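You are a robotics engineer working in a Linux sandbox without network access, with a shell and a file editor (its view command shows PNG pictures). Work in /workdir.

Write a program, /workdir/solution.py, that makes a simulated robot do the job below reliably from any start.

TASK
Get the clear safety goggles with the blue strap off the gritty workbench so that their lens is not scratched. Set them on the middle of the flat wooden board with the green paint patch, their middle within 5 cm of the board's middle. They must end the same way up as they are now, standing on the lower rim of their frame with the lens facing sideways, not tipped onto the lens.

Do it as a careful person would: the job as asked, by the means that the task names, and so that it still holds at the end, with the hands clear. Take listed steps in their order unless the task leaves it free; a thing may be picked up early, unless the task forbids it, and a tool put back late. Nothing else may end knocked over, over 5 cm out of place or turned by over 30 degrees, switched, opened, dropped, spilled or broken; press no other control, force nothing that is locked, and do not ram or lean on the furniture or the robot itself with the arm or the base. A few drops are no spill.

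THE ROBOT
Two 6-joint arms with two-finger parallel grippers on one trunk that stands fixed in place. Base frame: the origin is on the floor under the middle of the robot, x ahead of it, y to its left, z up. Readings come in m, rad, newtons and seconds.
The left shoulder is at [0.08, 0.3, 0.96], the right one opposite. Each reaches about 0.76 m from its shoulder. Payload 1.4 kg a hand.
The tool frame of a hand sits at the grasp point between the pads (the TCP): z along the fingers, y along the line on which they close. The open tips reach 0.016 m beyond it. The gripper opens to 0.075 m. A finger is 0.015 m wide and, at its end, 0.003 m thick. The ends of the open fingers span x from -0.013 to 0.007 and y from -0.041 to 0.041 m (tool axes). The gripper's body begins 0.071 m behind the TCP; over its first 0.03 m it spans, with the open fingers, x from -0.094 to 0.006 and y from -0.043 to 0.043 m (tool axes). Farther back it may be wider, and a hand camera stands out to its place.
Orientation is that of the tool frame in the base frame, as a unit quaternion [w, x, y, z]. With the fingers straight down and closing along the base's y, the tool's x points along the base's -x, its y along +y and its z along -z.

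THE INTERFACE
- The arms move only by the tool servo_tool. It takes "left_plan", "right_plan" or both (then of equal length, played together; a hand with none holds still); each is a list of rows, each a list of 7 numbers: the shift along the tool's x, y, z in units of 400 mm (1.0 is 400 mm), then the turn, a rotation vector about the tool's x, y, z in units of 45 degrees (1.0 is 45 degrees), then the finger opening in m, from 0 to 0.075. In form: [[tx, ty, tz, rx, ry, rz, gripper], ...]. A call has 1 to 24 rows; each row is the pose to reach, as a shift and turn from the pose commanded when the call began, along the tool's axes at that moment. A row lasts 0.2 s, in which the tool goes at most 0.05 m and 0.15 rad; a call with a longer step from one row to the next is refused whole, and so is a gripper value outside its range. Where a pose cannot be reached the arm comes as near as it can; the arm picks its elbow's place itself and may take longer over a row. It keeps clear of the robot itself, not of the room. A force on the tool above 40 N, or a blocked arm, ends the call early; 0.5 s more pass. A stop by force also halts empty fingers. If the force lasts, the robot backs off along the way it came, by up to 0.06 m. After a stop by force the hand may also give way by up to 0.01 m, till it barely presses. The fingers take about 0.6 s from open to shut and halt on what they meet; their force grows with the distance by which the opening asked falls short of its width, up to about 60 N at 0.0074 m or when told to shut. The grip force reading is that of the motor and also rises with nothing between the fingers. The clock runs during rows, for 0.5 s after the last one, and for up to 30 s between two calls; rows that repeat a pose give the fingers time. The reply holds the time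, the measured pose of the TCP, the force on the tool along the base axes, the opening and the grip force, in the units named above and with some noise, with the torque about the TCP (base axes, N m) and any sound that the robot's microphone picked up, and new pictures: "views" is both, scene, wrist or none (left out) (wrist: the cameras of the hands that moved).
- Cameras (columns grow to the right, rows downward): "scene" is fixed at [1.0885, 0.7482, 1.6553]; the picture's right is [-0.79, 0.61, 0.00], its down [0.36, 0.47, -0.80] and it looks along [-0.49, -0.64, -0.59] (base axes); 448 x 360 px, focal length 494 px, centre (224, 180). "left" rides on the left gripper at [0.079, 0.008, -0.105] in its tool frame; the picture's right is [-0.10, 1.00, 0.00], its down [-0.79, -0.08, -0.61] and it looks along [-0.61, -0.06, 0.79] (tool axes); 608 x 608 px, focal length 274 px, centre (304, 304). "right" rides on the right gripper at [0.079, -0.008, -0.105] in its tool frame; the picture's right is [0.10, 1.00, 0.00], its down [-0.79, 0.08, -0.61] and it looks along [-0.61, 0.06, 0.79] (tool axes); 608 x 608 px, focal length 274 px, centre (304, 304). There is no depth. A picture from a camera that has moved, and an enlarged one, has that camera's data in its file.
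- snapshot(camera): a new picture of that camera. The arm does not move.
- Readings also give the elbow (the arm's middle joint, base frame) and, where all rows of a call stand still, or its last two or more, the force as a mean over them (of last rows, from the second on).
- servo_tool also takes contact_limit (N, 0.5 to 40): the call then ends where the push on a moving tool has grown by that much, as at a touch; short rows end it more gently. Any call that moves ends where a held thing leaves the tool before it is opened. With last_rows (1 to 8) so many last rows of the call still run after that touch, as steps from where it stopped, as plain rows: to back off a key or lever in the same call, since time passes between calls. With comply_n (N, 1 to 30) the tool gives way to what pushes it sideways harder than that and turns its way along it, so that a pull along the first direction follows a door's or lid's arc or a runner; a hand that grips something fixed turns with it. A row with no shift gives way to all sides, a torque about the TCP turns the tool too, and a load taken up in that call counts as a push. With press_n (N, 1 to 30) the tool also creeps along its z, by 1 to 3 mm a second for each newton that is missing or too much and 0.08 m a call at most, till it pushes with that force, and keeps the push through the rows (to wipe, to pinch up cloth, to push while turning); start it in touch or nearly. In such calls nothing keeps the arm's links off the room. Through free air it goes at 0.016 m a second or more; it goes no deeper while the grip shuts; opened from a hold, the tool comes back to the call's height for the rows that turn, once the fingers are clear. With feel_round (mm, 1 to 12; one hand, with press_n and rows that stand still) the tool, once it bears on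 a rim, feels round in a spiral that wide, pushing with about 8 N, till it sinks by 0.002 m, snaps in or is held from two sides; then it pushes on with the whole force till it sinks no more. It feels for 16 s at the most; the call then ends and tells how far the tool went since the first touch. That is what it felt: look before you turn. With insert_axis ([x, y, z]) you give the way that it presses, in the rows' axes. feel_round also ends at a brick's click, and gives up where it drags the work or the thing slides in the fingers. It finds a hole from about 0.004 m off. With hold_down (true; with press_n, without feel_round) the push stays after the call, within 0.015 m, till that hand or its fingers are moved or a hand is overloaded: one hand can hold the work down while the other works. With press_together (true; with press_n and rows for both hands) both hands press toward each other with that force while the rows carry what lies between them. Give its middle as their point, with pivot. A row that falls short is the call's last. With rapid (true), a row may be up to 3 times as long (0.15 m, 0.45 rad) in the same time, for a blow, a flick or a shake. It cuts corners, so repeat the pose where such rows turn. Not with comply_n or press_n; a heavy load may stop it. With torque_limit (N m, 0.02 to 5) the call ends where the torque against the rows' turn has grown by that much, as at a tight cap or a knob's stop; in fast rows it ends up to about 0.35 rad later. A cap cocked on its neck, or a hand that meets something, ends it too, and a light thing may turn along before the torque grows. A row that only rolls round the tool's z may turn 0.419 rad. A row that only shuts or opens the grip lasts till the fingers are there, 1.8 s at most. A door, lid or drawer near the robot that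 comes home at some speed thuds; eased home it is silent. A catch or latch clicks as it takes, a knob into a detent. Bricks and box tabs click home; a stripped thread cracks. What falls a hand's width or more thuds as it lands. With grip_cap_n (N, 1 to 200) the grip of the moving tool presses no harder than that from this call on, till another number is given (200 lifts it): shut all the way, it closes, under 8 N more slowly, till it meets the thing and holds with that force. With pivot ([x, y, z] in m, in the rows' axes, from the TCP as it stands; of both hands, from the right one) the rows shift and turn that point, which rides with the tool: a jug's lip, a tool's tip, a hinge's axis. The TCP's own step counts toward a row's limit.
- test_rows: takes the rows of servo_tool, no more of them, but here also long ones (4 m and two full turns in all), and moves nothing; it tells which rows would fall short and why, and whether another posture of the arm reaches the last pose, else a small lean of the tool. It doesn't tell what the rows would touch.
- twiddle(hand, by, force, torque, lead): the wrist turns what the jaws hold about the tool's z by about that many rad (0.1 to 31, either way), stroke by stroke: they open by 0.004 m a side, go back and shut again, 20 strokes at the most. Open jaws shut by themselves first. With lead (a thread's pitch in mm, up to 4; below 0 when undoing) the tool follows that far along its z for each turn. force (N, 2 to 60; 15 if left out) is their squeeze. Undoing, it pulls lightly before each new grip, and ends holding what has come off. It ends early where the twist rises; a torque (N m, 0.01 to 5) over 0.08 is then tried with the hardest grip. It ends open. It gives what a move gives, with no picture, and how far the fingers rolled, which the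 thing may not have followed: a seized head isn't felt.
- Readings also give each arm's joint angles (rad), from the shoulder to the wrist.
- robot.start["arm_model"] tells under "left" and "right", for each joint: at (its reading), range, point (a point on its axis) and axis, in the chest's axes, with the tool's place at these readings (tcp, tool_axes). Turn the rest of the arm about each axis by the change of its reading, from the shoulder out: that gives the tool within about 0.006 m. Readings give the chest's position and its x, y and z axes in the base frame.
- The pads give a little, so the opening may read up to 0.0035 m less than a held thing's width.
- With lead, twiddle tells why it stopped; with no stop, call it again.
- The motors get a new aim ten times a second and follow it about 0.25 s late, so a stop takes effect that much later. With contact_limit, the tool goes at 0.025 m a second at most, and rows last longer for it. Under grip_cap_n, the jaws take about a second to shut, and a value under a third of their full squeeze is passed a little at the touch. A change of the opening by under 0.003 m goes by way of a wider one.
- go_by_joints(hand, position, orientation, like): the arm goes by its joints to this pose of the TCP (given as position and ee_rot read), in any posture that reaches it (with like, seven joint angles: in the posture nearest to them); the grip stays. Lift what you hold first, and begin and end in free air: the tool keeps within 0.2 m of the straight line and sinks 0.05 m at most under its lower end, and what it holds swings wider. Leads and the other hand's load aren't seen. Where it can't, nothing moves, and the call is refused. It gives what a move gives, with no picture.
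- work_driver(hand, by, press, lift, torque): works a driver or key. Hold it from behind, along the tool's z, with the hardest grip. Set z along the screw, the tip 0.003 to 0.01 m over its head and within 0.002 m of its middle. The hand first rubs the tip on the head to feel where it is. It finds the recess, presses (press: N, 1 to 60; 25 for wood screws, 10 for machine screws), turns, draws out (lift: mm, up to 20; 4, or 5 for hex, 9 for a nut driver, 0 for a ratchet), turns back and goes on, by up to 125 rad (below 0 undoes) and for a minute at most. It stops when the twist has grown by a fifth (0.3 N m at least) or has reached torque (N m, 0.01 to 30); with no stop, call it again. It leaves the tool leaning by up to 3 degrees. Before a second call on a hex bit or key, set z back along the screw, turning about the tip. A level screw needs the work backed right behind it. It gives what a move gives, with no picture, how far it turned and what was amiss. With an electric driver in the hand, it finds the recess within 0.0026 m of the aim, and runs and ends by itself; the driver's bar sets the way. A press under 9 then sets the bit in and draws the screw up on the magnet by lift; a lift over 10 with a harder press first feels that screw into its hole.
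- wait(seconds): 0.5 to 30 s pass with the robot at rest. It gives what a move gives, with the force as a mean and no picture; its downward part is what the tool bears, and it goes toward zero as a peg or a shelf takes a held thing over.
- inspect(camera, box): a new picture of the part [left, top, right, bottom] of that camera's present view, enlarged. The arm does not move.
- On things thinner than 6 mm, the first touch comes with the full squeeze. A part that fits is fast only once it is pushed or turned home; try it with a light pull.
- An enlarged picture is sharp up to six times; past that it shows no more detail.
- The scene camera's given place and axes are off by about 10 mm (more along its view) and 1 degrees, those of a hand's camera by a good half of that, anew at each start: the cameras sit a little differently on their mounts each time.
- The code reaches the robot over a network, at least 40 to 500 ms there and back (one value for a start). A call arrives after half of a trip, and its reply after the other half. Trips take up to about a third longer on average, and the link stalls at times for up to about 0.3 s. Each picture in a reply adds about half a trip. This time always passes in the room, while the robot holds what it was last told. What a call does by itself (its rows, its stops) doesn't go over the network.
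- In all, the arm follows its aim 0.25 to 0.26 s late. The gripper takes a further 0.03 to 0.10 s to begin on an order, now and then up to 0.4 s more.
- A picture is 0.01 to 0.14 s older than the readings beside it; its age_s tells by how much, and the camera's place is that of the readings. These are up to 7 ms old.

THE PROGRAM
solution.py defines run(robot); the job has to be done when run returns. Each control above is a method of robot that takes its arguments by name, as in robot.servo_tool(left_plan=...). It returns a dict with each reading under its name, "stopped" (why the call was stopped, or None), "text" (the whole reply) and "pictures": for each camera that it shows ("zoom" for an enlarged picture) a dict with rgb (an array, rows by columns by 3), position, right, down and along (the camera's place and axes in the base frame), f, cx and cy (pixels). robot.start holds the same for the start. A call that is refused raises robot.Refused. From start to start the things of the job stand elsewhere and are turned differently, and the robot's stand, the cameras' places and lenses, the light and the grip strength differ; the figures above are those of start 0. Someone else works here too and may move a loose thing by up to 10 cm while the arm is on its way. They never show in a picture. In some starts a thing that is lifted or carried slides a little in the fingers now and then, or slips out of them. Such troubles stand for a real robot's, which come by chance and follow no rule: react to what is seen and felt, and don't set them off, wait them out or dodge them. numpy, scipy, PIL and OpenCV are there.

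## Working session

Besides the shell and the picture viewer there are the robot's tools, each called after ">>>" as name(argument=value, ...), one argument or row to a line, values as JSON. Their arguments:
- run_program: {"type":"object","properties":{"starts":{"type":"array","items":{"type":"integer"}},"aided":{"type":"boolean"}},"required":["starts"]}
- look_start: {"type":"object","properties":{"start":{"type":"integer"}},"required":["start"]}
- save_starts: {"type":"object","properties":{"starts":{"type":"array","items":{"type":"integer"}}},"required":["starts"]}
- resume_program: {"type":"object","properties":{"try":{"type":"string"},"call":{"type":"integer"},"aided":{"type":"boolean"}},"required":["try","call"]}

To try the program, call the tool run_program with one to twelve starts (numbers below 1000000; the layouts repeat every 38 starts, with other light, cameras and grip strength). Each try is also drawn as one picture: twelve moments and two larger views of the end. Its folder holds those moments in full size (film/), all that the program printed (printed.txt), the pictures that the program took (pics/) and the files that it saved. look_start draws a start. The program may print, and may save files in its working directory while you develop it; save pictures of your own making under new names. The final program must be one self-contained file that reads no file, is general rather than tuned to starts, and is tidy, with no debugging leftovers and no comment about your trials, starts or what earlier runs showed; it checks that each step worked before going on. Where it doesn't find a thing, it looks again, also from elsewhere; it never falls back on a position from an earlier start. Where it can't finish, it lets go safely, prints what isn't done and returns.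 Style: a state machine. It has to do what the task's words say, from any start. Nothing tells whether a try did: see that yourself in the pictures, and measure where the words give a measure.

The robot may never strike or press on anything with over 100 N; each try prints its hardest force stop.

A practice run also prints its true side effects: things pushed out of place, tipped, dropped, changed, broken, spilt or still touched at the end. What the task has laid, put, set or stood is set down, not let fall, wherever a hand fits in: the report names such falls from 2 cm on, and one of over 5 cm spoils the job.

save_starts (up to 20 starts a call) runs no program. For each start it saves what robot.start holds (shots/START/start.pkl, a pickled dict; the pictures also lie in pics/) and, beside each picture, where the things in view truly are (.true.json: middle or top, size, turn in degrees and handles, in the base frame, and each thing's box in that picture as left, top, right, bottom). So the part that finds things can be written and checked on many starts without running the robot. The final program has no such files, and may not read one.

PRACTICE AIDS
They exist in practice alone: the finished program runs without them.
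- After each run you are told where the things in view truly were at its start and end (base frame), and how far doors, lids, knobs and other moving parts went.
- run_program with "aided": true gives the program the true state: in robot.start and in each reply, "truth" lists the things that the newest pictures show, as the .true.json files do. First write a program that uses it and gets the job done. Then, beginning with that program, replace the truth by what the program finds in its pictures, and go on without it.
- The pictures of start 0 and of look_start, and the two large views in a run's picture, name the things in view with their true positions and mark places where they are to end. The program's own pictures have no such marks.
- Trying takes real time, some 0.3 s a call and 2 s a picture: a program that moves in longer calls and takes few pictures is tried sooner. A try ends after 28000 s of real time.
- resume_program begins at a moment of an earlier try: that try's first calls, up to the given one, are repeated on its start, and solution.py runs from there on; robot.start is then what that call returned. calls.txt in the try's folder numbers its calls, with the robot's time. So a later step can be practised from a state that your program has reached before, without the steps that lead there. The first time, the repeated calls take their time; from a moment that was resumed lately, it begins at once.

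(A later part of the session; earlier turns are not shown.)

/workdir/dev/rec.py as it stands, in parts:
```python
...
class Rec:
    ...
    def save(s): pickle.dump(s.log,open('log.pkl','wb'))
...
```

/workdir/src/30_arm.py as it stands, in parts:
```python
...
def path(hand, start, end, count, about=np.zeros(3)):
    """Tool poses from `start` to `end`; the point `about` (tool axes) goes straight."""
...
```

```bash
cd /workdir && sed -n 900,1345p solution.py
```

```text
            at_pick = AMPLE_LEEWAY if holding else self.ease(arm, self.goggles[None], grips)
            for places, costs, onward in choices:
                at_place = self.ease(arm, places, grips)
                at_ends = np.minimum(at_pick, at_place)
                weakest = np.minimum(at_ends - grip_costs, onward[:, None])
                worth = 0.8 * weakest + 0.1 * (at_pick + at_place) - 0.2 * grip_costs - costs[:, None]
                for i, k in zip(*np.unravel_index(np.argsort(-worth, axis=None)[:60], worth.shape)):
                    if np.isfinite(worth[i, k]):
                        ease = min(at_ends[i, k], self.ease_between(arm, grips[k], places[i]))
                        moves.append(Move(arm, grips[k], places[i], ease, worth[i, k] + ease - at_ends[i, k]))
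        return max((move for move in moves if np.isfinite(move.ease)), key=lambda move: move.worth, default=None)

    def still_good(self, move, holding=False):
        """Whether the move is about as easy, as things now lie, as when it was chosen."""
        if not move.on_board and BOARD.distance(self.board, move.place[:3, 3]) < GOGGLES.REACH + 0.005:
            return False
        ends = np.array([move.place] if holding else [self.goggles, move.place])
        ease = min(self.ease(move.arm, ends, move.grip[None]).min(), self.ease_between(move.arm, move.grip, move.place))
        return ease > min(move.ease, 0.12) - 0.04


# ---------------------------------------------------------------------------
# The job
# ---------------------------------------------------------------------------

SIDES = {"right": -1, "left": 1}
PARKED = {hand: tool_pose((0.24, 0.43 * side, 1.04), -0.2 * side, 0.7) for hand, side in SIDES.items()}
# Places for a look with the left hand's camera; the right hand's are their mirror images.
LOOKOUTS = ((0.3, 0.2, 1.11), (0.32, 0.4, 1.08), (0.28, 0.05, 1.09))
SIDE_LOOKOUTS = ((0.35, 0.33, 1.16), (0.25, 0.4, 1.09))     # y counts from the goggles: clear of the hand on them
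APPROACH_OPENING, RELEASE_OPENING = 0.042, 0.03
STRAP_WIDTHS = (0.0015, 0.012)      # openings that mean the strap is between the fingers
DEEPEST_SLIDE = 0.017               # of the band's middle from the grasp point
AIM_TOLERANCE, PLACE_TOLERANCE = (0.012, 0.015, 8 * DEG), (0.006, 0.009, 8 * DEG)
NEAR_MIDDLE, UPRIGHT = 0.028, 5 * DEG
MOST_ROUNDS = 8


class State(Enum):
    SURVEY = auto()
    PLAN = auto()
    APPROACH = auto()
    DESCEND = auto()
    GRIP = auto()
    LIFT = auto()
    CARRY = auto()
    AIM = auto()
    LOWER = auto()
    RELEASE = auto()
    CHECK = auto()
    RECOVER = auto()
    ABANDON = auto()
    DONE = auto()
    FAILED = auto()


# How often a state may be entered in one round, from a survey to the next.
MOST_VISITS = {State.PLAN: 5, State.APPROACH: 8, State.DESCEND: 4, State.LIFT: 8, State.CARRY: 30,
               State.AIM: 10, State.RECOVER: 3}


class Job:
    """The state machine: each state is the method of its name and returns the next state."""

    def __init__(self, robot):
        self.robot = robot
        self.arms = {hand: Arm(robot, hand) for hand in SIDES}
        self.goggles = self.board = self.move = None
        self.stood = None                       # where the goggles were found on the bench
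        self.picked = None                      # where they were last taken up
        self.held = self.gripped = None         # their pose in tool axes, now and when the fingers shut
        self.shunned = np.zeros(len(GRIPS))     # extra cost of grips that have failed
        self.rounds, self.visits = 0, Counter()
        self.trouble = "every try went wrong"

    @property
    def arm(self):
        return self.move.arm

    def run(self):
        state = State.SURVEY
        while state not in (State.DONE, State.FAILED):
            self.visits[state] += 1
            if self.visits[State.ABANDON] > 2:
                state = self.fail("the arm could not be moved")
            elif self.visits[state] > MOST_VISITS.get(state, np.inf):
                state = State.ABANDON
            else:
                try:
                    state = getattr(self, state.name.lower())()
                except (Stopped, self.robot.Refused) as reason:
                    print(f"{state.name} was cut short: {reason}")
                    state = State.ABANDON if self.held is None else State.RECOVER
        self.finish(state is State.DONE)

    def fail(self, trouble):
        self.trouble = trouble
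        return State.FAILED

    # Seeing

    def picture(self, camera, box=None):
        """A new picture of a camera, or an enlarged one of the part `box` of its view."""
        if box is None:
            shot = self.robot.snapshot(camera=camera)["pictures"][camera]
        else:
            shot = self.robot.inspect(camera=camera, box=box)["pictures"]["zoom"]
        if camera == "scene":
            return Picture(shot, pose(shot["position"]), [0.008] * 3 + [0.7 * DEG] * 3)
        if box is None:
            self.arms[camera].place_camera(shot)
        return self.arms[camera].picture(shot)

    def close_up(self, camera, overview, *places):
        """An enlarged picture of the part of the camera's view around these places."""
        pixels, depths = overview.project(np.array(places)[:, :3, 3] + 0.02 * UP)
        half = 0.19 * overview.f / depths[:, None]
        box = np.r_[np.clip((pixels - half).min(0), 0, overview.size - 40),
                    np.clip((pixels + half).max(0), 40, overview.size)]
        return self.picture(camera, [int(edge) for edge in box])

    def viewpoints(self, lookouts, point=None):
        """Cameras with a picture each: the fixed one, then the idle hands', looking at `point` or ahead."""
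        yield "scene", self.picture("scene")
        for x, y, z in lookouts:
            for hand in self.idle_hands():
                position = np.array([x, np.clip(y * SIDES[hand] + (0 if point is None else point[1]), -0.4, 0.4), z])
                ahead = (x + 0.25, 0.7 * position[1], BENCH_TOP)
                self.park_all(but=hand)
                self.arms[hand].go(facing(self.arms[hand], position, ahead if point is None else point))
                yield hand, self.picture(hand)

    def locate(self, thing, behind=None):
        """The thing's place, from the first picture that leaves no doubt or else the best one.

        `behind` is where the goggles stand, if they may hide a part of it.
        """
        def uncovered(picture):
            return picture if behind is None else picture.without(behind)

        found = []
        for camera, overview in self.viewpoints(LOOKOUTS):
            for rough in search(thing, uncovered(overview))[:2]:
                picture = uncovered(self.close_up(camera, overview, rough.place))
                close = best_of([fit(thing, picture, rough.place, STANDING), *search(thing, picture)[:1]])
                found += [rough.discounted(0.75), or_leaning(picture, close) if thing is GOGGLES else close]
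                if best_of(found).match > SURE:
                    return best_of(found).place
        return best_of(found).place if found and best_of(found).match > LIKELY else None

    def see_both(self, lookouts):
        """Measures goggles and board against each other from outside; tells how surely, or 0 if not at all."""
        best, score = None, LIKELY
        for camera, overview in self.viewpoints(lookouts, self.goggles[:3, 3]):
            both = find_both(self.close_up(camera, overview, self.goggles, self.board),
                             self.goggles, self.board, held=self.held is not None)
            if both and min(both[0].match, both[1].agreement) > score:
                best, score = both, min(both[0].match, both[1].agreement)
            if score > SURE:
                break
        if best is None:
            return 0
        self.goggles = best[0].place
        self.note_board(best[1].place)
        if self.held is not None:
            self.arm.learn(self.goggles @ np.linalg.inv(self.held))
        return score

    def note_board(self, seen):
        """Takes over the board's pose; a place that was chosen on it goes along."""
        turned = wrapped(2 * (yaw_of(seen) - yaw_of(self.board))) / 2
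        board = level_pose(*seen[:2, 3], BENCH_TOP, yaw_of(self.board) + turned)
        if self.move and self.move.on_board:
            self.move.place = board @ np.linalg.inv(self.board) @ self.move.place
        self.board = board

    def see_standing(self):
        """Updates the goggles and the hand's true pose from the hand's camera; tells if it worked."""
        arm = self.arm
        expected, spread = (self.resting(self.goggles), STANDING) if self.upright() else (self.goggles, LOOSE)
        sighting = find_again(GOGGLES, self.picture(arm.hand), expected, spread)
        if sighting is None:
            return False
        arm.learn(sighting.mount)
        self.goggles = arm.tool @ sighting.relative
        return True

    def see_held(self):
        """Updates how the goggles sit in the fingers; tells if they are still there."""
        held = find_held(self.picture(self.arm.hand), self.held) if self.holding() else None
        if held is not None:
            self.held, self.goggles = held, self.arm.tool @ held
        return held is not None

    def see_board_below(self):
        """Updates the board from the camera of the hand that holds the goggles; tells if it worked."""
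        sighting = find_again(BOARD, self.picture(self.arm.hand).without(self.goggles), self.board, STANDING)
        if sighting is None or sighting.agreement < 0.7:
            return False
        self.arm.learn(sighting.mount)
        self.note_board(self.arm.tool @ sighting.relative)
        self.goggles = self.arm.tool @ self.held
        return True

    def see_hanging(self):
        """Measures the held goggles against the board, with the most exact camera that shows both."""
        return self.see_both(()) or self.move.on_board and (self.see_board_below() or self.see_both(SIDE_LOOKOUTS))

    def upright(self):
        return tilt_of(self.goggles) < UPRIGHT

    def holding(self):
        return self.held is not None and STRAP_WIDTHS[0] < self.arm.opening < STRAP_WIDTHS[1]

    def barely_held(self):
        """Whether the strap has slid down to the fingertips."""
        now, at_first = (np.linalg.norm(transform(held, GOGGLES.line), axis=1).min()
                         for held in (self.held, self.gripped))
        return now > max(DEEPEST_SLIDE, at_first + 0.006)

    def resting(self, goggles):
        """These goggles standing level on what lies under them."""
        over_board = BOARD.distance(self.board, goggles[:3, 3]) < 0.03
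        return levelled(goggles, BOARD_TOP if over_board else BENCH_TOP)

    def over_place(self, tolerance):
        """Whether the goggles' rim is at its place, across and along the board and in its turn.

        `tolerance` holds for a first try; it grows to double with further ones.
        """
        off = transform(self.goggles, GOGGLES.rim) - transform(self.move.place, GOGGLES.rim)
        across, along, _ = abs(off @ self.board[:3, :3])
        miss = np.array([across, along, gap(self.goggles, self.move.place)[1]])
        return (miss < np.multiply(tolerance, 1 + ramp(self.visits[State.AIM], 2, 6))).all()

    # Moving

    def rise(self, arm):
        """Takes the hand up out of the way of everything on the bench."""
        if arm.tool[2, 3] < BOARD_TOP + HOVER_HEIGHT - 0.01:
            arm.go(hovering(arm.hand, arm.tool, BOARD_TOP), speed=0.014, keep_lag=True)

    def idle_hands(self):
        return [hand for hand in SIDES if self.held is None or hand != self.arm.hand]

    def park_all(self, but=None):
        for hand in self.idle_hands():
            arm = self.arms[hand]
            if hand != but and gap(arm.tool, PARKED[hand])[0] > 0.04:
                self.rise(arm)
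                arm.go(PARKED[hand])

    def bring(self, place, speed, exactly=False):
        """Moves the held goggles to this pose, turning them about their middle."""
        target = place @ np.linalg.inv(self.held)
        self.arm.go(target, speed, about=self.held[:3, 3], keep_lag=True)
        if exactly:
            self.arm.settle(target)
        self.goggles = self.arm.tool @ self.held

    def touch_down(self):
        """Takes the held goggles straight down till they stand."""
        goggles = self.arm.tool @ self.held
        self.arm.sink(max((goggles - self.resting(goggles))[2, 3] + 0.004, 0))
        self.goggles = self.arm.tool @ self.held

    def stand_down(self):
        if self.holding():
            self.touch_down()
        self.let_go()

    def let_go(self):
        self.held = None
        self.arm.set_grip(RELEASE_OPENING)
        self.rise(self.arm)

    def planner(self):
        return Planner(list(self.arms.values()), self.goggles, self.board, self.stood)

    def adapt_move(self):
        """Chooses another place where a slip or a moved board has made this one hard; tells if there is one."""
        planner = self.planner()
        move = replace(self.move, grip=np.linalg.inv(self.held))
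        if not planner.still_good(move, holding=True):
            move = planner.best_move([(move.arm, move.grip[None], np.zeros(1))], holding=True)
        self.move = move or self.move
        return move is not None

    # States

    def survey(self):
        """Finds goggles and board anywhere on the bench."""
        self.rounds += 1
        if self.rounds > MOST_ROUNDS:
            return State.FAILED
        self.park_all()
        self.move = None
        self.visits.clear()
        self.goggles = self.locate(GOGGLES)
        if self.goggles is None:
            return self.fail("they are nowhere to be seen standing upright")
        self.board = self.locate(BOARD, behind=self.goggles)
        if self.board is None:
            return self.fail("the painted board is nowhere to be seen")
        if self.stood is None:
            self.stood = self.goggles
        near_board = BOARD.distance(self.board, self.goggles[:3, 3]) < GOGGLES.REACH + 0.01
        return State.CHECK if near_board and self.upright() else State.PLAN

    def plan(self):
        options = [(arm, GRIPS, GRIP_COSTS + self.shunned) for arm in self.arms.values()]
        self.move = self.planner().best_move(options)
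        return State.APPROACH if self.move else self.fail("no arm can bring them there")

    def approach(self):
        """Hovers over the strap and looks where the goggles are now."""
        arm, grip = self.arm, self.move.grip
        self.park_all(but=arm.hand)
        arm.grip = APPROACH_OPENING
        arm.go(hovering(arm.hand, self.goggles @ grip, self.goggles[2, 3]))
        if not self.see_standing():
            return State.ABANDON
        if not self.planner().still_good(self.move):
            return State.PLAN
        return State.APPROACH if np.linalg.norm((self.goggles @ grip - arm.tool)[:2, 3]) > 0.025 else State.DESCEND

    def descend(self):
        """Takes the open fingers down on either side of the strap."""
        arm, grip = self.arm, self.move.grip
        for step in range(4):
            target = self.goggles @ grip
            if step == 0:
                way_up = path(arm.hand, target, hovering(arm.hand, target, self.goggles[2, 3]), 5)
                arm.go(way_up[1], 0.015, keep_lag=True)
            else:
                arm.go(target, 0.008, keep_lag=True)
                arm.settle(target)
            expected = self.goggles
            if not self.see_standing() or gap(self.goggles, expected)[0] > 0.02:
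                self.rise(arm)
                return State.APPROACH
            distance, angle = gap(arm.tool, self.goggles @ grip)
            if distance < 0.004 and angle < 4 * DEG:
                return State.GRIP
        return State.GRIP if distance < 0.007 and angle < 8 * DEG else State.ABANDON

    def grip(self):
        self.picked = self.goggles
        self.held = self.gripped = np.linalg.inv(self.arm.tool) @ self.goggles
        self.arm.set_grip(0.0)
        return State.LIFT if self.see_held() else State.ABANDON

    def lift(self):
        """Raises the goggles clear of bench and board and sets them level."""
        self.bring(carried(self.goggles), speed=0.01, exactly=True)
        return State.CARRY if self.see_held() else State.RECOVER

    def carry(self):
        """Takes the goggles one short leg toward their place, watching them for slips."""
        if self.barely_held() and BOARD.distance(self.board, self.goggles[:3, 3]) > GOGGLES.REACH + 0.01:
            self.move.place = self.resting(self.goggles)
            return State.LOWER
        if self.goggles[2, 3] < BENCH_TOP + CARRY_HEIGHT - 0.008 or tilt_of(self.goggles) > 6 * DEG:
            return State.LIFT
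        if not self.adapt_move():
            return State.ABANDON
        arm, goal = self.arm, carried(self.move.place)
        start, end = carried(self.goggles) @ self.move.grip, goal @ self.move.grip
        legs = int(max(gap(self.goggles, goal)[0] / 0.09, abs(spin_between(arm.hand, start, end)) / (45 * DEG))) + 1
        self.bring(path(arm.hand, start, end, legs, self.held[:3, 3])[0] @ self.held, speed=0.015, exactly=legs == 1)
        if not self.see_held():
            return State.RECOVER
        return State.AIM if legs == 1 else State.CARRY

    def aim(self):
        """Makes sure that the goggles hang over their place.

        Where no camera shows that, other grips are tried first; in the end the readings must do.
        """
        if not self.see_hanging() and self.move.on_board and self.rounds < MOST_ROUNDS / 2:
            return State.ABANDON
        near = self.over_place(AIM_TOLERANCE)
        move = replace(self.move, grip=np.linalg.inv(self.held))
        return State.LOWER if near and self.planner().still_good(move, holding=True) else State.CARRY

    def lower(self):
        """Stands the goggles down and, before letting go, makes sure that they are in their place."""
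        self.bring(shifted(self.move.place, 0.009 * UP), speed=0.006, exactly=True)
        self.touch_down()
        if not self.see_held():
            return State.RECOVER
        if self.move.on_board and self.see_hanging() and not self.over_place(PLACE_TOLERANCE):
            return State.LIFT
        return State.RELEASE

    def release(self):
        self.let_go()
        return State.CHECK if self.move.on_board else State.SURVEY

    def check(self):
        """With the hands clear, sees whether the goggles stand upright on the board's middle.

        A poor fit right after letting go may mean that they have tilted, which a survey finds out.
        """
        self.park_all()
        self.goggles = self.resting(self.goggles)
        if self.see_both(SIDE_LOOKOUTS) < SURE and self.move:
            return State.SURVEY
        off_middle = np.linalg.norm((self.goggles - self.board)[:2, 3])
        overhang = BOARD.distance(self.board, transform(self.goggles, GOGGLES.feet[:2])).max()
        return State.DONE if self.upright() and off_middle < NEAR_MIDDLE and overhang < 0.002 else State.PLAN

    def recover(self):
        """After a slip or a stop: goes on if the strap is still seen in the fingers, else starts afresh."""
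        if self.see_held():
            return State.LIFT
        self.stand_down()
        return State.SURVEY

    def abandon(self):
        """Gives up a move that does not work: puts back what is held, and shuns that grip from now on."""
        if self.move is None:
            return State.SURVEY
        self.shunned += [0.08 * (np.array(gap(grip, self.move.grip)) < (0.02, 30 * DEG)).all() for grip in GRIPS]
        if self.holding() and gap(carried(self.arm.tool @ self.held), carried(self.picked))[0] > 0.02:
            try:
                self.bring(carried(self.picked), speed=0.015)
            except Stopped as reason:
                print(f"The way back was cut short: {reason}")
        self.stand_down()
        self.arm.forget()
        return State.SURVEY

    def finish(self, done):
        try:
            if self.held is not None:
                self.stand_down()
            self.park_all()
        except (Stopped, self.robot.Refused) as reason:
            print(f"The hands could not be taken clear: {reason}")
        print("Done: the goggles stand on the middle of the board." if done else
              f"Not done: the goggles are not known to stand on the middle of the board, as {self.trouble}.")


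def run(robot):
    Job(robot).run()
```

>>> run_program(
  starts=[304,305,306,308,310,311,312,313,315,316,317,318],
)

```text
start 304: the program ran to its end; ended at 152 s after 133 calls; force stops 0; side effects: none; picture: runs/024_start304/film.png
truly, at the start (base frame, m): safety goggles middle [0.621, -0.104, 0.897], turned 134.0 degrees; old painted board middle [0.541, 0.167, 0.87], turned 6.0 degrees; big screwdriver middle [0.505, 0.642, 0.896], turned -172.0 degrees; oilstone middle [0.802, 0.28, 0.876], turned -90.0 degrees; pine block middle [0.805, -0.235, 0.895], turned -90.0 degrees; ash tool handle middle [0.413, 0.732, 0.896], turned -78.0 degrees; oak chisel middle [0.538, 0.716, 0.901], turned 21.0 degrees
truly, at the end (base frame, m): safety goggles middle [0.531, 0.163, 0.917], turned 176.0 degrees; old painted board middle [0.541, 0.167, 0.87], turned 6.0 degrees; ash tool handle middle [0.413, 0.732, 0.896], turned -78.0 degrees; big screwdriver middle [0.505, 0.642, 0.896], turned -172.0 degrees; vice screw bar middle [0.428, -0.78, 0.906], turned to 0.0 degrees (shut 0.0, open 200.0); stubby screwdriver middle [0.441, 0.768, 0.886], turned 97.0 degrees; vice jaw middle [0.503, -0.78, 0.93], slid to 0.0 (shut 0.0, open 0.08); oak chisel middle [0.538, 0.716, 0.901], turned 21.0 degrees
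truly, parts that move: right screw turns from -1080 (shut) to 0 (open) degrees: 0 at the start, 0 to 0 on the way, 0 at the end; left screw turns from -1080 (shut) to 0 (open) degrees: -1080 at the start, -1080 to -1080 on the way, -1080 at the end; nail slides from 0 (shut) to 29 (open) mm: 0 at the start, 0 to 0 on the way, 0 at the end; left screw thread slides from -8 (shut) to 0 (open) mm: -7.5 at the start, -7.5 to -7.5 on the way, -7.5 at the end; vice screw bar turns from 0 (shut) to 200 (open) degrees: 0 at the start, 0 to 0 on the way, 0 at the end; vice jaw slides from 0 (shut) to 80 (open) mm: 0 at the start, 0 to 0 on the way, 0 at the end
Done: the goggles stand on the middle of the board.

start 305: the program ran to its end; ended at 65 s after 49 calls; force stops 0; side effects: none; picture: runs/024_start305/film.png
truly, at the start (base frame, m): safety goggles middle [0.441, -0.259, 0.897], turned -3.0 degrees; old painted board middle [0.393, 0.08, 0.87], turned -86.0 degrees; oilstone middle [0.602, 0.23, 0.876], turned -90.0 degrees; paring chisel middle [0.685, 0.21, 0.87], turned 84.0 degrees; pine block middle [0.605, -0.285, 0.895], turned -90.0 degrees; mortar lump middle [0.563, -0.465, 0.865], turned -40.0 degrees; wedge carton middle [0.671, 0.443, 0.918], turned -111.0 degrees; nail middle [0.605, -0.23, 0.946], slid to 0.0 (shut 0.0, open 0.029); right screw middle [0.605, -0.085, 0.909], turned to 0.0 degrees (shut -1080.0, open 0.0); left screw thread middle [0.605, -0.005, 0.91], slid to -0.0075 (shut -0.008, open 0.0); left screw middle [0.605, -0.005, 0.917], turned to -1080.0 degrees (shut -1080.0, open 0.0); marked pine rail middle [0.765, 0.2, 0.88], turned -90.0 degrees; beech block with a brass plate middle [0.605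, -0.045, 0.883], turned -90.0 degrees; sanding block middle [0.695, -0.355, 0.875], turned -88.0 degrees; brick middle [0.45, -0.08, 0.537], turned -86.0 degrees; burred cold chisel middle [0.752, -0.3, 0.87], turned -95.0 degrees
truly, at the end (base frame, m): safety goggles middle [0.39, 0.067, 0.917], turned 113.0 degrees; old painted board middle [0.393, 0.08, 0.87], turned -86.0 degrees; mortar lump middle [0.563, -0.465, 0.865], turned -40.0 degrees; mortar lump middle [0.582, -0.403, 0.864], turned -90.0 degrees; mortar lump middle [0.564, -0.636, 0.865], turned 10.0 degrees; pine block middle [0.605, -0.285, 0.895], turned -90.0 degrees; nail middle [0.605, -0.23, 0.946], slid to 0.0 (shut 0.0, open 0.029); oilstone middle [0.602, 0.23, 0.876], turned -90.0 degrees
truly, parts that move: nail slides from 0 (shut) to 29 (open) mm: 0 at the start, 0 to 0 on the way, 0 at the end; right screw turns from -1080 (shut) to 0 (open) degrees: 0 at the start, 0 to 0 on the way, 0 at the end; left screw thread slides from -8 (shut) to 0 (open) mm: -7.5 at the start, -7.5 to -7.5 on the way, -7.5 at the end; left screw turns from -1080 (shut) to 0 (open) degrees: -1080 at the start, -1080 to -1080 on the way, -1080 at the end
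Done: the goggles stand on the middle of the board.

start 306: the program ran to its end; ended at 48 s after 41 calls; force stops 0; side effects: none; picture: runs/024_start306/film.png
truly, at the start (base frame, m): safety goggles middle [0.484, -0.047, 0.897], turned -36.0 degrees; old painted board middle [0.45, 0.278, 0.87], turned -4.0 degrees; pine block middle [0.655, -0.285, 0.895], turned -90.0 degrees; right screw middle [0.655, -0.085, 0.909], turned to 0.0 degrees (shut -1080.0, open 0.0); oilstone middle [0.652, 0.23, 0.876], turned -90.0 degrees; beech block with a brass plate middle [0.655, -0.045, 0.883], turned -90.0 degrees; left screw thread middle [0.655, -0.005, 0.91], slid to -0.0075 (shut -0.008, open 0.0); left screw middle [0.655, -0.005, 0.917], turned to -1080.0 degrees (shut -1080.0, open 0.0); oil can middle [0.5, -0.32, 0.533], turned 70.0 degrees; brick middle [0.5, -0.08, 0.537], turned -86.0 degrees; chalked brick middle [0.73, -0.57, 0.9], turned -90.0 degrees; brick cutting tray middle [0.73, -0.57, 0.882], turned -90.0 degrees; wedge carton middle [0.721, 0.443, 0.918], turned -111.0 degrees
truly, at the end (base frame, m): safety goggles middle [0.446, 0.279, 0.917], turned 7.0 degrees; old painted board middle [0.45, 0.278, 0.87], turned -4.0 degrees; tool tub middle [0.384, 0.7, 0.902], turned -90.0 degrees; grey bolster middle [0.5, 0.714, 0.914], turned -99.0 degrees; mortar lump middle [0.613, -0.465, 0.865], turned -40.0 degrees; black screwdriver middle [0.421, 0.788, 0.913], turned -180.0 degrees; mortar lump middle [0.632, -0.403, 0.864], turned -90.0 degrees
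truly, parts that move: right screw turns from -1080 (shut) to 0 (open) degrees: 0 at the start, 0 to 0 on the way, 0 at the end; left screw thread slides from -8 (shut) to 0 (open) mm: -7.5 at the start, -7.5 to -7.5 on the way, -7.5 at the end; left screw turns from -1080 (shut) to 0 (open) degrees: -1080 at the start, -1080 to -1080 on the way, -1080 at the end; nail slides from 0 (shut) to 29 (open) mm: 0 at the start, 0 to 0 on the way, 0 at the end
Done: the goggles stand on the middle of the board.

start 308: the program ran to its end; ended at 73 s after 45 calls; force stops 0; side effects: none; picture: runs/024_start308/film.png
truly, at the start (base frame, m): safety goggles middle [0.472, -0.089, 0.897], turned -46.0 degrees; old painted board middle [0.448, 0.177, 0.87], turned 135.0 degrees; oilstone middle [0.652, 0.28, 0.876], turned -90.0 degrees; pine block middle [0.655, -0.235, 0.895], turned -90.0 degrees; nail middle [0.655, -0.18, 0.946], slid to 0.0 (shut 0.0, open 0.029); paring chisel middle [0.735, 0.26, 0.87], turned 84.0 degrees; big screwdriver middle [0.355, 0.642, 0.896], turned -172.0 degrees; left screw thread middle [0.655, 0.045, 0.91], slid to -0.0075 (shut -0.008, open 0.0); left screw middle [0.655, 0.045, 0.917], turned to -1080.0 degrees (shut -1080.0, open 0.0); right screw middle [0.655, -0.035, 0.909], turned to 0.0 degrees (shut -1080.0, open 0.0); wedge carton middle [0.721, 0.493, 0.918], turned -111.0 degrees; beech block with a brass plate middle [0.655, 0.005, 0.883], turned -90.0 degrees; chalked brick middle [0.73, -0.52, 0.9], turned -90.0 degrees; brick cutting tray middle [0.73, -0.52, 0.882], turned -90.0 degrees; oak chisel middle [0.388, 0.716, 0.901], turned 21.0 degrees; marked pine rail middle [0.815,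 0.25, 0.88], turned -90.0 degrees
truly, at the end (base frame, m): safety goggles middle [0.456, 0.172, 0.917], turned -54.0 degrees; old painted board middle [0.448, 0.177, 0.87], turned 135.0 degrees; big screwdriver middle [0.355, 0.642, 0.896], turned -172.0 degrees; ash tool handle middle [0.263, 0.732, 0.896], turned -78.0 degrees; oak chisel middle [0.388, 0.716, 0.901], turned 21.0 degrees; stubby screwdriver middle [0.291, 0.768, 0.886], turned 97.0 degrees; orange pliers middle [0.411, 0.744, 0.899], turned -155.0 degrees; tool tub middle [0.384, 0.75, 0.902], turned -90.0 degrees; long-nose pliers middle [0.366, 0.77, 0.881], turned -146.0 degrees; rusty bolster middle [0.412, 0.776, 0.906], turned 178.0 degrees; beech tool handle middle [0.296, 0.829, 0.9], turned -8.0 degrees; mortar lump middle [0.613, -0.415, 0.865], turned -40.0 degrees; weathered packer middle [0.3, 0.827, 0.874], turned 179.0 degrees; narrow chisel middle [0.388, 0.8, 0.88], turned -178.0 degrees; striped screwdriver middle [0.257, 0.857, 0.93], turned 175.0 degrees; red screwdriver middle [0.314, 0.849, 0.881], turned 173.0 degrees
truly, parts that move: nail slides from 0 (shut) to 29 (open) mm: 0 at the start, 0 to 0 on the way, 0 at the end; left screw thread slides from -8 (shut) to 0 (open) mm: -7.5 at the start, -7.5 to -7.5 on the way, -7.5 at the end; left screw turns from -1080 (shut) to 0 (open) degrees: -1080 at the start, -1080 to -1080 on the way, -1080 at the end; right screw turns from -1080 (shut) to 0 (open) degrees: 0 at the start, 0 to 0 on the way, 0 at the end
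Done: the goggles stand on the middle of the board.

start 310: the program ran to its end; ended at 111 s after 80 calls; force stops 0; side effects: none; picture: runs/024_start310/film.png
truly, at the start (base frame, m): safety goggles middle [0.527, -0.265, 0.897], turned -49.0 degrees; old painted board middle [0.447, 0.228, 0.87], turned 10.0 degrees; mortar lump middle [0.663, -0.465, 0.865], turned -40.0 degrees; pine block middle [0.705, -0.285, 0.895], turned -90.0 degrees; oilstone middle [0.702, 0.23, 0.876], turned -90.0 degrees; tool tub middle [0.434, 0.7, 0.902], turned -90.0 degrees
truly, at the end (base frame, m): safety goggles middle [0.457, 0.233, 0.917], turned 1.0 degrees; old painted board middle [0.447, 0.228, 0.87], turned 10.0 degrees; tool tub middle [0.434, 0.7, 0.902], turned -90.0 degrees
truly, parts that move: vice screw bar turns from 0 (shut) to 200 (open) degrees: 0 at the start, 0 to 0 on the way, 0 at the end; right screw turns from -1080 (shut) to 0 (open) degrees: 0 at the start, 0 to 0 on the way, 0 at the end; left screw turns from -1080 (shut) to 0 (open) degrees: -1080 at the start, -1080 to -1080 on the way, -1080 at the end; left screw thread slides from -8 (shut) to 0 (open) mm: -7.5 at the start, -7.5 to -7.5 on the way, -7.5 at the end; ultrasonic bath timer knob turns from 0 (shut) to 270 (open) degrees: 0 at the start, 0 to 0 on the way, 0 at the end; nail slides from 0 (shut) to 29 (open) mm: 0 at the start, 0 to 0 on the way, 0 at the end
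Done: the goggles stand on the middle of the board.

start 311: the program ran to its end; ended at 54 s after 47 calls; force stops 0; side effects: none; picture: runs/024_start311/film.png
truly, at the start (base frame, m): safety goggles middle [0.43, -0.223, 0.897], turned 87.0 degrees; old painted board middle [0.464, 0.056, 0.87], turned -23.0 degrees; oilstone middle [0.652, 0.23, 0.876], turned -90.0 degrees; paring chisel middle [0.735, 0.21, 0.87], turned 84.0 degrees; pine block middle [0.655, -0.285, 0.895], turned -90.0 degrees; wedge carton middle [0.721, 0.443, 0.918], turned -111.0 degrees; nail middle [0.655, -0.23, 0.946], slid to 0.0 (shut 0.0, open 0.029); oak chisel middle [0.388, 0.666, 0.901], turned 21.0 degrees; orange pliers middle [0.411, 0.694, 0.899], turned -155.0 degrees; left screw thread middle [0.655, -0.005, 0.91], slid to -0.0075 (shut -0.008, open 0.0); left screw middle [0.655, -0.005, 0.917], turned to -1080.0 degrees (shut -1080.0, open 0.0); tool tub middle [0.384, 0.7, 0.902], turned -90.0 degrees; right screw middle [0.655, -0.085, 0.909], turned to 0.0 degrees (shut -1080.0, open 0.0); grey bolster middle [0.5, 0.714, 0.914], turned -99.0 degrees; rusty bolster middle [0.412, 0.726, 0.906], turned 178.0 degrees; marked pine rail middle [0.815, 0.2, 0.88], turned -90.0 degrees
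truly, at the end (base frame, m): safety goggles middle [0.454, 0.061, 0.917], turned 148.0 degrees; old painted board middle [0.464, 0.056, 0.87], turned -23.0 degrees; big screwdriver middle [0.355, 0.592, 0.896], turned -172.0 degrees; ash tool handle middle [0.263, 0.682, 0.896], turned -78.0 degrees; oak chisel middle [0.388, 0.666, 0.901], turned 21.0 degrees; stubby screwdriver middle [0.291, 0.718, 0.886], turned 97.0 degrees; orange pliers middle [0.411, 0.694, 0.899], turned -155.0 degrees; tool tub middle [0.384, 0.7, 0.902], turned -90.0 degrees; rusty bolster middle [0.412, 0.726, 0.906], turned 178.0 degrees; beech tool handle middle [0.296, 0.779, 0.9], turned -8.0 degrees; weathered packer middle [0.3, 0.777, 0.874], turned 179.0 degrees; narrow chisel middle [0.388, 0.75, 0.88], turned -178.0 degrees; striped screwdriver middle [0.257, 0.807, 0.93], turned 175.0 degrees; grey bolster middle [0.5, 0.714, 0.914], turned -99.0 degrees; red screwdriver middle [0.314, 0.799, 0.881], turned 173.0 degrees; mortar lump middle [0.613, -0.465, 0.865], turned -40.0 degrees
truly, parts that move: nail slides from 0 (shut) to 29 (open) mm: 0 at the start, 0 to 0 on the way, 0 at the end; left screw thread slides from -8 (shut) to 0 (open) mm: -7.5 at the start, -7.5 to -7.5 on the way, -7.5 at the end; left screw turns from -1080 (shut) to 0 (open) degrees: -1080 at the start, -1080 to -1080 on the way, -1080 at the end; right screw turns from -1080 (shut) to 0 (open) degrees: 0 at the start, 0 to 0 on the way, 0 at the end
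Done: the goggles stand on the middle of the board.

start 312: the program ran to its end; ended at 101 s after 87 calls; force stops 0; side effects: none; picture: runs/024_start312/film.png
truly, at the start (base frame, m): safety goggles middle [0.474, -0.225, 0.897], turned 155.0 degrees; old painted board middle [0.444, 0.246, 0.87], turned 101.0 degrees; mortar lump middle [0.613, -0.465, 0.865], turned -40.0 degrees; pine block middle [0.655, -0.285, 0.895], turned -90.0 degrees; oilstone middle [0.652, 0.23, 0.876], turned -90.0 degrees; right screw middle [0.655, -0.085, 0.909], turned to 0.0 degrees (shut -1080.0, open 0.0); timber wedge middle [0.71, 0.409, 0.875], turned -19.0 degrees; beech block with a brass plate middle [0.655, -0.045, 0.883], turned -90.0 degrees; left screw thread middle [0.655, -0.005, 0.91], slid to -0.0075 (shut -0.008, open 0.0); left screw middle [0.655, -0.005, 0.917], turned to -1080.0 degrees (shut -1080.0, open 0.0); paring chisel middle [0.735, 0.21, 0.87], turned 84.0 degrees; sanding block middle [0.745, -0.355, 0.875], turned -88.0 degrees; oil can middle [0.5, -0.32, 0.533], turned 70.0 degrees; centre punch middle [0.748, -0.215, 0.865], turned -66.0 degrees
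truly, at the end (base frame, m): safety goggles middle [0.445, 0.243, 0.917], turned 120.0 degrees; old painted board middle [0.444, 0.246, 0.87], turned 101.0 degrees; mortar lump middle [0.613, -0.465, 0.865], turned -40.0 degrees; mortar lump middle [0.632, -0.403, 0.864], turned -90.0 degrees
truly, parts that move: right screw turns from -1080 (shut) to 0 (open) degrees: 0 at the start, 0 to 0 on the way, 0 at the end; left screw thread slides from -8 (shut) to 0 (open) mm: -7.5 at the start, -7.5 to -7.5 on the way, -7.5 at the end; left screw turns from -1080 (shut) to 0 (open) degrees: -1080 at the start, -1080 to -1080 on the way, -1080 at the end; vice screw bar turns from 0 (shut) to 200 (open) degrees: 0 at the start, 0 to 0 on the way, 0 at the end; vice jaw slides from 0 (shut) to 80 (open) mm: 0 at the start, 0 to 0 on the way, 0 at the end; ultrasonic bath timer knob turns from 0 (shut) to 270 (open) degrees: 0 at the start, 0 to 0 on the way, 0 at the end; nail slides from 0 (shut) to 29 (open) mm: 0 at the start, 0 to 0 on the way, 0 at the end
Done: the goggles stand on the middle of the board.

start 313: the program ran to its end; ended at 54 s after 40 calls; force stops 0; side effects: none; picture: runs/024_start313/film.png
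truly, at the start (base frame, m): safety goggles middle [0.407, -0.242, 0.897], turned 29.0 degrees; old painted board middle [0.377, 0.065, 0.87], turned 29.0 degrees; oilstone middle [0.602, 0.18, 0.876], turned -90.0 degrees; pine block middle [0.605, -0.335, 0.895], turned -90.0 degrees; nail middle [0.605, -0.28, 0.946], slid to 0.0 (shut 0.0, open 0.029); wedge carton middle [0.671, 0.393, 0.918], turned -111.0 degrees; paring chisel middle [0.685, 0.16, 0.87], turned 84.0 degrees; mortar lump middle [0.564, -0.686, 0.865], turned 10.0 degrees; centre punch middle [0.698, -0.265, 0.865], turned -66.0 degrees; right screw middle [0.605, -0.135, 0.909], turned to 0.0 degrees (shut -1080.0, open 0.0); chalked brick middle [0.68, -0.62, 0.9], turned -90.0 degrees; brick cutting tray middle [0.68, -0.62, 0.882], turned -90.0 degrees; beech block with a brass plate middle [0.605, -0.095, 0.883], turned -90.0 degrees; marked pine rail middle [0.765, 0.15, 0.88], turned -90.0 degrees; left screw middle [0.605, -0.055, 0.917], turned to -1080.0 degrees (shut -1080.0, open 0.0)
truly, at the end (base frame, m): safety goggles middle [0.371, 0.064, 0.917], turned 39.0 degrees; old painted board middle [0.377, 0.065, 0.87], turned 29.0 degrees; mortar lump middle [0.563, -0.515, 0.865], turned -40.0 degrees; mortar lump middle [0.582, -0.453, 0.864], turned -90.0 degrees; pine block middle [0.605, -0.335, 0.895], turned -90.0 degrees; nail middle [0.605, -0.28, 0.946], slid to 0.0 (shut 0.0, open 0.029); wedge carton middle [0.671, 0.393, 0.918], turned -111.0 degrees
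truly, parts that move: nail slides from 0 (shut) to 29 (open) mm: 0 at the start, 0 to 0 on the way, 0 at the end; right screw turns from -1080 (shut) to 0 (open) degrees: 0 at the start, 0 to 0 on the way, 0 at the end; left screw turns from -1080 (shut) to 0 (open) degrees: -1080 at the start, -1080 to -1080 on the way, -1080 at the end; left screw thread slides from -8 (shut) to 0 (open) mm: -7.5 at the start, -7.5 to -7.5 on the way, -7.5 at the end
Done: the goggles stand on the middle of the board.

start 315: the program ran to its end; ended at 113 s after 78 calls; force stops 0; side effects: none; picture: runs/024_start315/film.png
truly, at the start (base frame, m): safety goggles middle [0.51, -0.077, 0.897], turned -159.0 degrees; old painted board middle [0.513, 0.221, 0.87], turned 11.0 degrees; pine block middle [0.705, -0.335, 0.895], turned -90.0 degrees; oilstone middle [0.702, 0.18, 0.876], turned -90.0 degrees; mortar lump middle [0.663, -0.515, 0.865], turned -40.0 degrees; right screw middle [0.705, -0.135, 0.909], turned to 0.0 degrees (shut -1080.0, open 0.0); tool tub middle [0.434, 0.65, 0.902], turned -90.0 degrees; beech block with a brass plate middle [0.705, -0.095, 0.883], turned -90.0 degrees; wedge carton middle [0.771, 0.393, 0.918], turned -111.0 degrees; left screw thread middle [0.705, -0.055, 0.91], slid to -0.0075 (shut -0.008, open 0.0); left screw middle [0.705, -0.055, 0.917], turned to -1080.0 degrees (shut -1080.0, open 0.0); paring chisel middle [0.785, 0.16, 0.87], turned 84.0 degrees
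truly, at the end (base frame, m): safety goggles middle [0.513, 0.218, 0.917], turned -177.0 degrees; old painted board middle [0.513, 0.221, 0.87], turned 11.0 degrees; tool tub middle [0.434, 0.65, 0.902], turned -90.0 degrees
truly, parts that move: right screw turns from -1080 (shut) to 0 (open) degrees: 0 at the start, 0 to 0 on the way, 0 at the end; left screw thread slides from -8 (shut) to 0 (open) mm: -7.5 at the start, -7.5 to -7.5 on the way, -7.5 at the end; left screw turns from -1080 (shut) to 0 (open) degrees: -1080 at the start, -1080 to -1080 on the way, -1080 at the end; nail slides from 0 (shut) to 29 (open) mm: 0 at the start, 0 to 0 on the way, 0 at the end
Done: the goggles stand on the middle of the board.

start 316: the program ran to its end; ended at 70 s after 47 calls; force stops 0; side effects: none; picture: runs/024_start316/film.png
truly, at the start (base frame, m): safety goggles middle [0.432, -0.263, 0.897], turned -141.0 degrees; old painted board middle [0.473, 0.027, 0.87], turned -180.0 degrees; mortar lump middle [0.563, -0.515, 0.865], turned -40.0 degrees; pine block middle [0.605, -0.335, 0.895], turned -90.0 degrees; oilstone middle [0.602, 0.18, 0.876], turned -90.0 degrees; nail middle [0.605, -0.28, 0.946], slid to 0.0 (shut 0.0, open 0.029); wedge carton middle [0.671, 0.393, 0.918], turned -111.0 degrees; sanding block middle [0.695, -0.405, 0.875], turned -88.0 degrees; paring chisel middle [0.685, 0.16, 0.87], turned 84.0 degrees; mortar lump middle [0.564, -0.686, 0.865], turned 10.0 degrees; centre punch middle [0.698, -0.265, 0.865], turned -66.0 degrees; right screw middle [0.605, -0.135, 0.909], turned to 0.0 degrees (shut -1080.0, open 0.0); chalked brick middle [0.68, -0.62, 0.9], turned -90.0 degrees; brick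 cutting tray middle [0.68, -0.62, 0.882], turned -90.0 degrees; burred cold chisel middle [0.752, -0.35, 0.87], turned -95.0 degrees; beech block with a brass plate middle [0.605, -0.095, 0.883], turned -90.0 degrees
truly, at the end (base frame, m): safety goggles middle [0.476, 0.029, 0.917], turned -167.0 degrees; old painted board middle [0.473, 0.027, 0.87], turned -180.0 degrees; mortar lump middle [0.563, -0.515, 0.865], turned -40.0 degrees; mortar lump middle [0.582, -0.453, 0.864], turned -90.0 degrees; pine block middle [0.605, -0.335, 0.895], turned -90.0 degrees; mortar lump middle [0.564, -0.686, 0.865], turned 10.0 degrees; vice jaw middle [0.303, -0.88, 0.93], slid to 0.0 (shut 0.0, open 0.08)
truly, parts that move: nail slides from 0 (shut) to 29 (open) mm: 0 at the start, 0 to 0 on the way, 0 at the end; right screw turns from -1080 (shut) to 0 (open) degrees: 0 at the start, 0 to 0 on the way, 0 at the end; left screw turns from -1080 (shut) to 0 (open) degrees: -1080 at the start, -1080 to -1080 on the way, -1080 at the end; left screw thread slides from -8 (shut) to 0 (open) mm: -7.5 at the start, -7.5 to -7.5 on the way, -7.5 at the end; vice jaw slides from 0 (shut) to 80 (open) mm: 0 at the start, 0 to 0 on the way, 0 at the end
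Done: the goggles stand on the middle of the board.

start 317: the program ran to its end; ended at 62 s after 45 calls; force stops 0; side effects: none; picture: runs/024_start317/film.png
truly, at the start (base frame, m): safety goggles middle [0.453, -0.194, 0.897], turned 1.0 degrees; old painted board middle [0.493, 0.107, 0.87], turned 171.0 degrees; oilstone middle [0.652, 0.23, 0.876], turned -90.0 degrees; big screwdriver middle [0.355, 0.592, 0.896], turned -172.0 degrees; mortar lump middle [0.613, -0.465, 0.865], turned -40.0 degrees; paring chisel middle [0.735, 0.21, 0.87], turned 84.0 degrees; wide chisel middle [0.385, 0.646, 0.882], turned 178.0 degrees; pine block middle [0.655, -0.285, 0.895], turned -90.0 degrees; wedge carton middle [0.721, 0.443, 0.918], turned -111.0 degrees; oak chisel middle [0.388, 0.666, 0.901], turned 21.0 degrees; orange pliers middle [0.411, 0.694, 0.899], turned -155.0 degrees; tool tub middle [0.384, 0.7, 0.902], turned -90.0 degrees; left screw thread middle [0.655, -0.005, 0.91], slid to -0.0075 (shut -0.008, open 0.0); left screw middle [0.655, -0.005, 0.917], turned to -1080.0 degrees (shut -1080.0, open 0.0); mortise chisel middle [0.46, 0.7, 0.888], turned -162.0 degrees; ash tool handle middle [0.263, 0.682, 0.896], turned -78.0 degrees
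truly, at the end (base frame, m): safety goggles middle [0.481, 0.097, 0.917], turned 151.0 degrees; old painted board middle [0.493, 0.107, 0.87], turned 171.0 degrees; big screwdriver middle [0.355, 0.592, 0.896], turned -172.0 degrees; ash tool handle middle [0.263, 0.682, 0.896], turned -78.0 degrees; wide chisel middle [0.385, 0.646, 0.882], turned 178.0 degrees; oak chisel middle [0.388, 0.666, 0.901], turned 21.0 degrees; stubby screwdriver middle [0.291, 0.718, 0.886], turned 97.0 degrees; orange pliers middle [0.411, 0.694, 0.899], turned -155.0 degrees; tool tub middle [0.384, 0.7, 0.902], turned -90.0 degrees; long-nose pliers middle [0.366, 0.72, 0.881], turned -146.0 degrees; rusty bolster middle [0.412, 0.726, 0.906], turned 178.0 degrees; mortise chisel middle [0.46, 0.7, 0.888], turned -162.0 degrees; beech tool handle middle [0.296, 0.779, 0.9], turned -8.0 degrees; weathered packer middle [0.3, 0.777, 0.874], turned 179.0 degrees; striped screwdriver middle [0.257, 0.807, 0.93], turned 175.0 degrees; grey bolster middle [0.5, 0.714, 0.914], turned -99.0 degrees
truly, parts that move: left screw thread slides from -8 (shut) to 0 (open) mm: -7.5 at the start, -7.5 to -7.5 on the way, -7.5 at the end; left screw turns from -1080 (shut) to 0 (open) degrees: -1080 at the start, -1080 to -1080 on the way, -1080 at the end; right screw turns from -1080 (shut) to 0 (open) degrees: 0 at the start, 0 to 0 on the way, 0 at the end; nail slides from 0 (shut) to 29 (open) mm: 0 at the start, 0 to 0 on the way, 0 at the end
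Done: the goggles stand on the middle of the board.

start 318: the program ran to its end; ended at 81 s after 66 calls; force stops 0; side effects: none; picture: runs/024_start318/film.png
truly, at the start (base frame, m): safety goggles middle [0.531, -0.193, 0.897], turned 33.0 degrees; old painted board middle [0.533, 0.166, 0.87], turned 14.0 degrees; mortar lump middle [0.663, -0.415, 0.865], turned -40.0 degrees; oilstone middle [0.702, 0.28, 0.876], turned -90.0 degrees; pine block middle [0.705, -0.235, 0.895], turned -90.0 degrees; nail middle [0.705, -0.18, 0.946], slid to 0.0 (shut 0.0, open 0.029); mortar lump middle [0.664, -0.586, 0.865], turned 10.0 degrees; sanding block middle [0.795, -0.305, 0.875], turned -88.0 degrees; left screw thread middle [0.705, 0.045, 0.91], slid to -0.0075 (shut -0.008, open 0.0); left screw middle [0.705, 0.045, 0.917], turned to -1080.0 degrees (shut -1080.0, open 0.0); right screw middle [0.705, -0.035, 0.909], turned to 0.0 degrees (shut -1080.0, open 0.0); centre punch middle [0.798, -0.165, 0.865], turned -66.0 degrees; wedge carton middle [0.771, 0.493, 0.918], turned -111.0 degrees; beech block with a brass plate middle [0.705, 0.005, 0.883], turned -90.0 degrees; oil can middle [0.55, -0.27, 0.533], turned 70.0 degrees; chalked brick middle [0.78, -0.52, 0.9], turned -90.0 degrees
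truly, at the end (base frame, m): safety goggles middle [0.515, 0.163, 0.917], turned 143.0 degrees; old painted board middle [0.533, 0.166, 0.87], turned 14.0 degrees
truly, parts that move: nail slides from 0 (shut) to 29 (open) mm: 0 at the start, 0 to 0 on the way, 0 at the end; left screw thread slides from -8 (shut) to 0 (open) mm: -7.5 at the start, -7.5 to -7.5 on the way, -7.5 at the end; left screw turns from -1080 (shut) to 0 (open) degrees: -1080 at the start, -1080 to -1080 on the way, -1080 at the end; right screw turns from -1080 (shut) to 0 (open) degrees: 0 at the start, 0 to 0 on the way, 0 at the end; ultrasonic bath timer knob turns from 0 (shut) to 270 (open) degrees: 0 at the start, 0 to 0 on the way, 0 at the end
Done: the goggles stand on the middle of the board.
```

```bash
cd /workdir && ls runs/024_start304 runs/024_start304/film && python3 - <<'E'
import numpy as np, glob, os
from PIL import Image, ImageDraw
ends={304:((.531,.163),(.541,.167)),305:((.39,.067),(.393,.08)),306:((.446,.279),(.45,.278)),308:((.456,.172),(.448,.177)),310:((.457,.233),(.447,.228)),311:((.454,.061),(.464,.056)),312:((.445,.243),(.444,.246)),313:((.371,.064),(.377,.065)),315:((.513,.218),(.513,.221)),316:((.476,.029),(.473,.027)),317:((.481,.097),(.493,.107)),318:((.515,.163),(.533,.166))}
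print({k:round(1000*np.linalg.norm(np.subtract(*v))) for k,v in ends.items()})
dirs=sorted(glob.glob('runs/02[34]_start*'))
sheet=Image.new('RGB',(6*336,4*270))
for i,d in enumerate(dirs):
    fs=sorted(glob.glob(d+'/film/*.png'))
    fs=[f for f in fs if Image.open(f).size==(448,360)] or fs
    im=Image.open(fs[-1]).convert('RGB').resize((336,270),Image.LANCZOS)
    ImageDraw.Draw(im).text((4,4),d[-3:],fill=(255,255,0))
    sheet.paste(im,((i%6)*336,(i//6)*270))
    print(d, os.path.basename(fs[-1]), open(d+'/printed.txt').read().count('left the tool'))
sheet.save('dev/ends_023_024.png')
E
```

```text
runs/024_start304:
calls.txt
film
film.png
pics
printed.txt
solution.py

runs/024_start304/film:
00_0s.png
01_11s.png
02_30s.png
03_41s.png
04_56s.png
05_67s.png
06_78s.png
07_90s.png
08_106s.png
09_121s.png
10_139s.png
11_152s.png
{304: 11, 305: 13, 306: 4, 308: 9, 310: 11, 311: 11, 312: 3, 313: 6, 315: 3, 316: 4, 317: 16, 318: 18}
runs/023_start221 11_92s.png 1
runs/023_start222 11_113s.png 0
runs/023_start223 11_125s.png 2
runs/023_start225 11_105s.png 0
runs/023_start226 11_55s.png 0
runs/023_start227 11_94s.png 0
runs/023_start228 11_151s.png 0
runs/023_start229 11_62s.png 0
runs/023_start238 11_157s.png 0
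runs/023_start242 11_92s.png 0
runs/023_start248 11_183s.png 2
runs/023_start253 11_247s.png 1
runs/024_start304 11_152s.png 0
runs/024_start305 11_65s.png 0
runs/024_start306 11_48s.png 0
runs/024_start308 11_73s.png 0
runs/024_start310 11_111s.png 0
runs/024_start311 11_54s.png 0
runs/024_start312 11_101s.png 0
runs/024_start313 11_54s.png 0
runs/024_start315 11_113s.png 0
runs/024_start316 11_70s.png 0
runs/024_start317 11_62s.png 0
runs/024_start318 11_81s.png 0
```

>>> run_program(
  starts=[3,5,18,34],
)

```text
start 3: the simulator could not run this start; take another

start 5: the simulator could not run this start; take another

start 18: the simulator could not run this start; take another

start 34: the simulator could not run this start; take another
```

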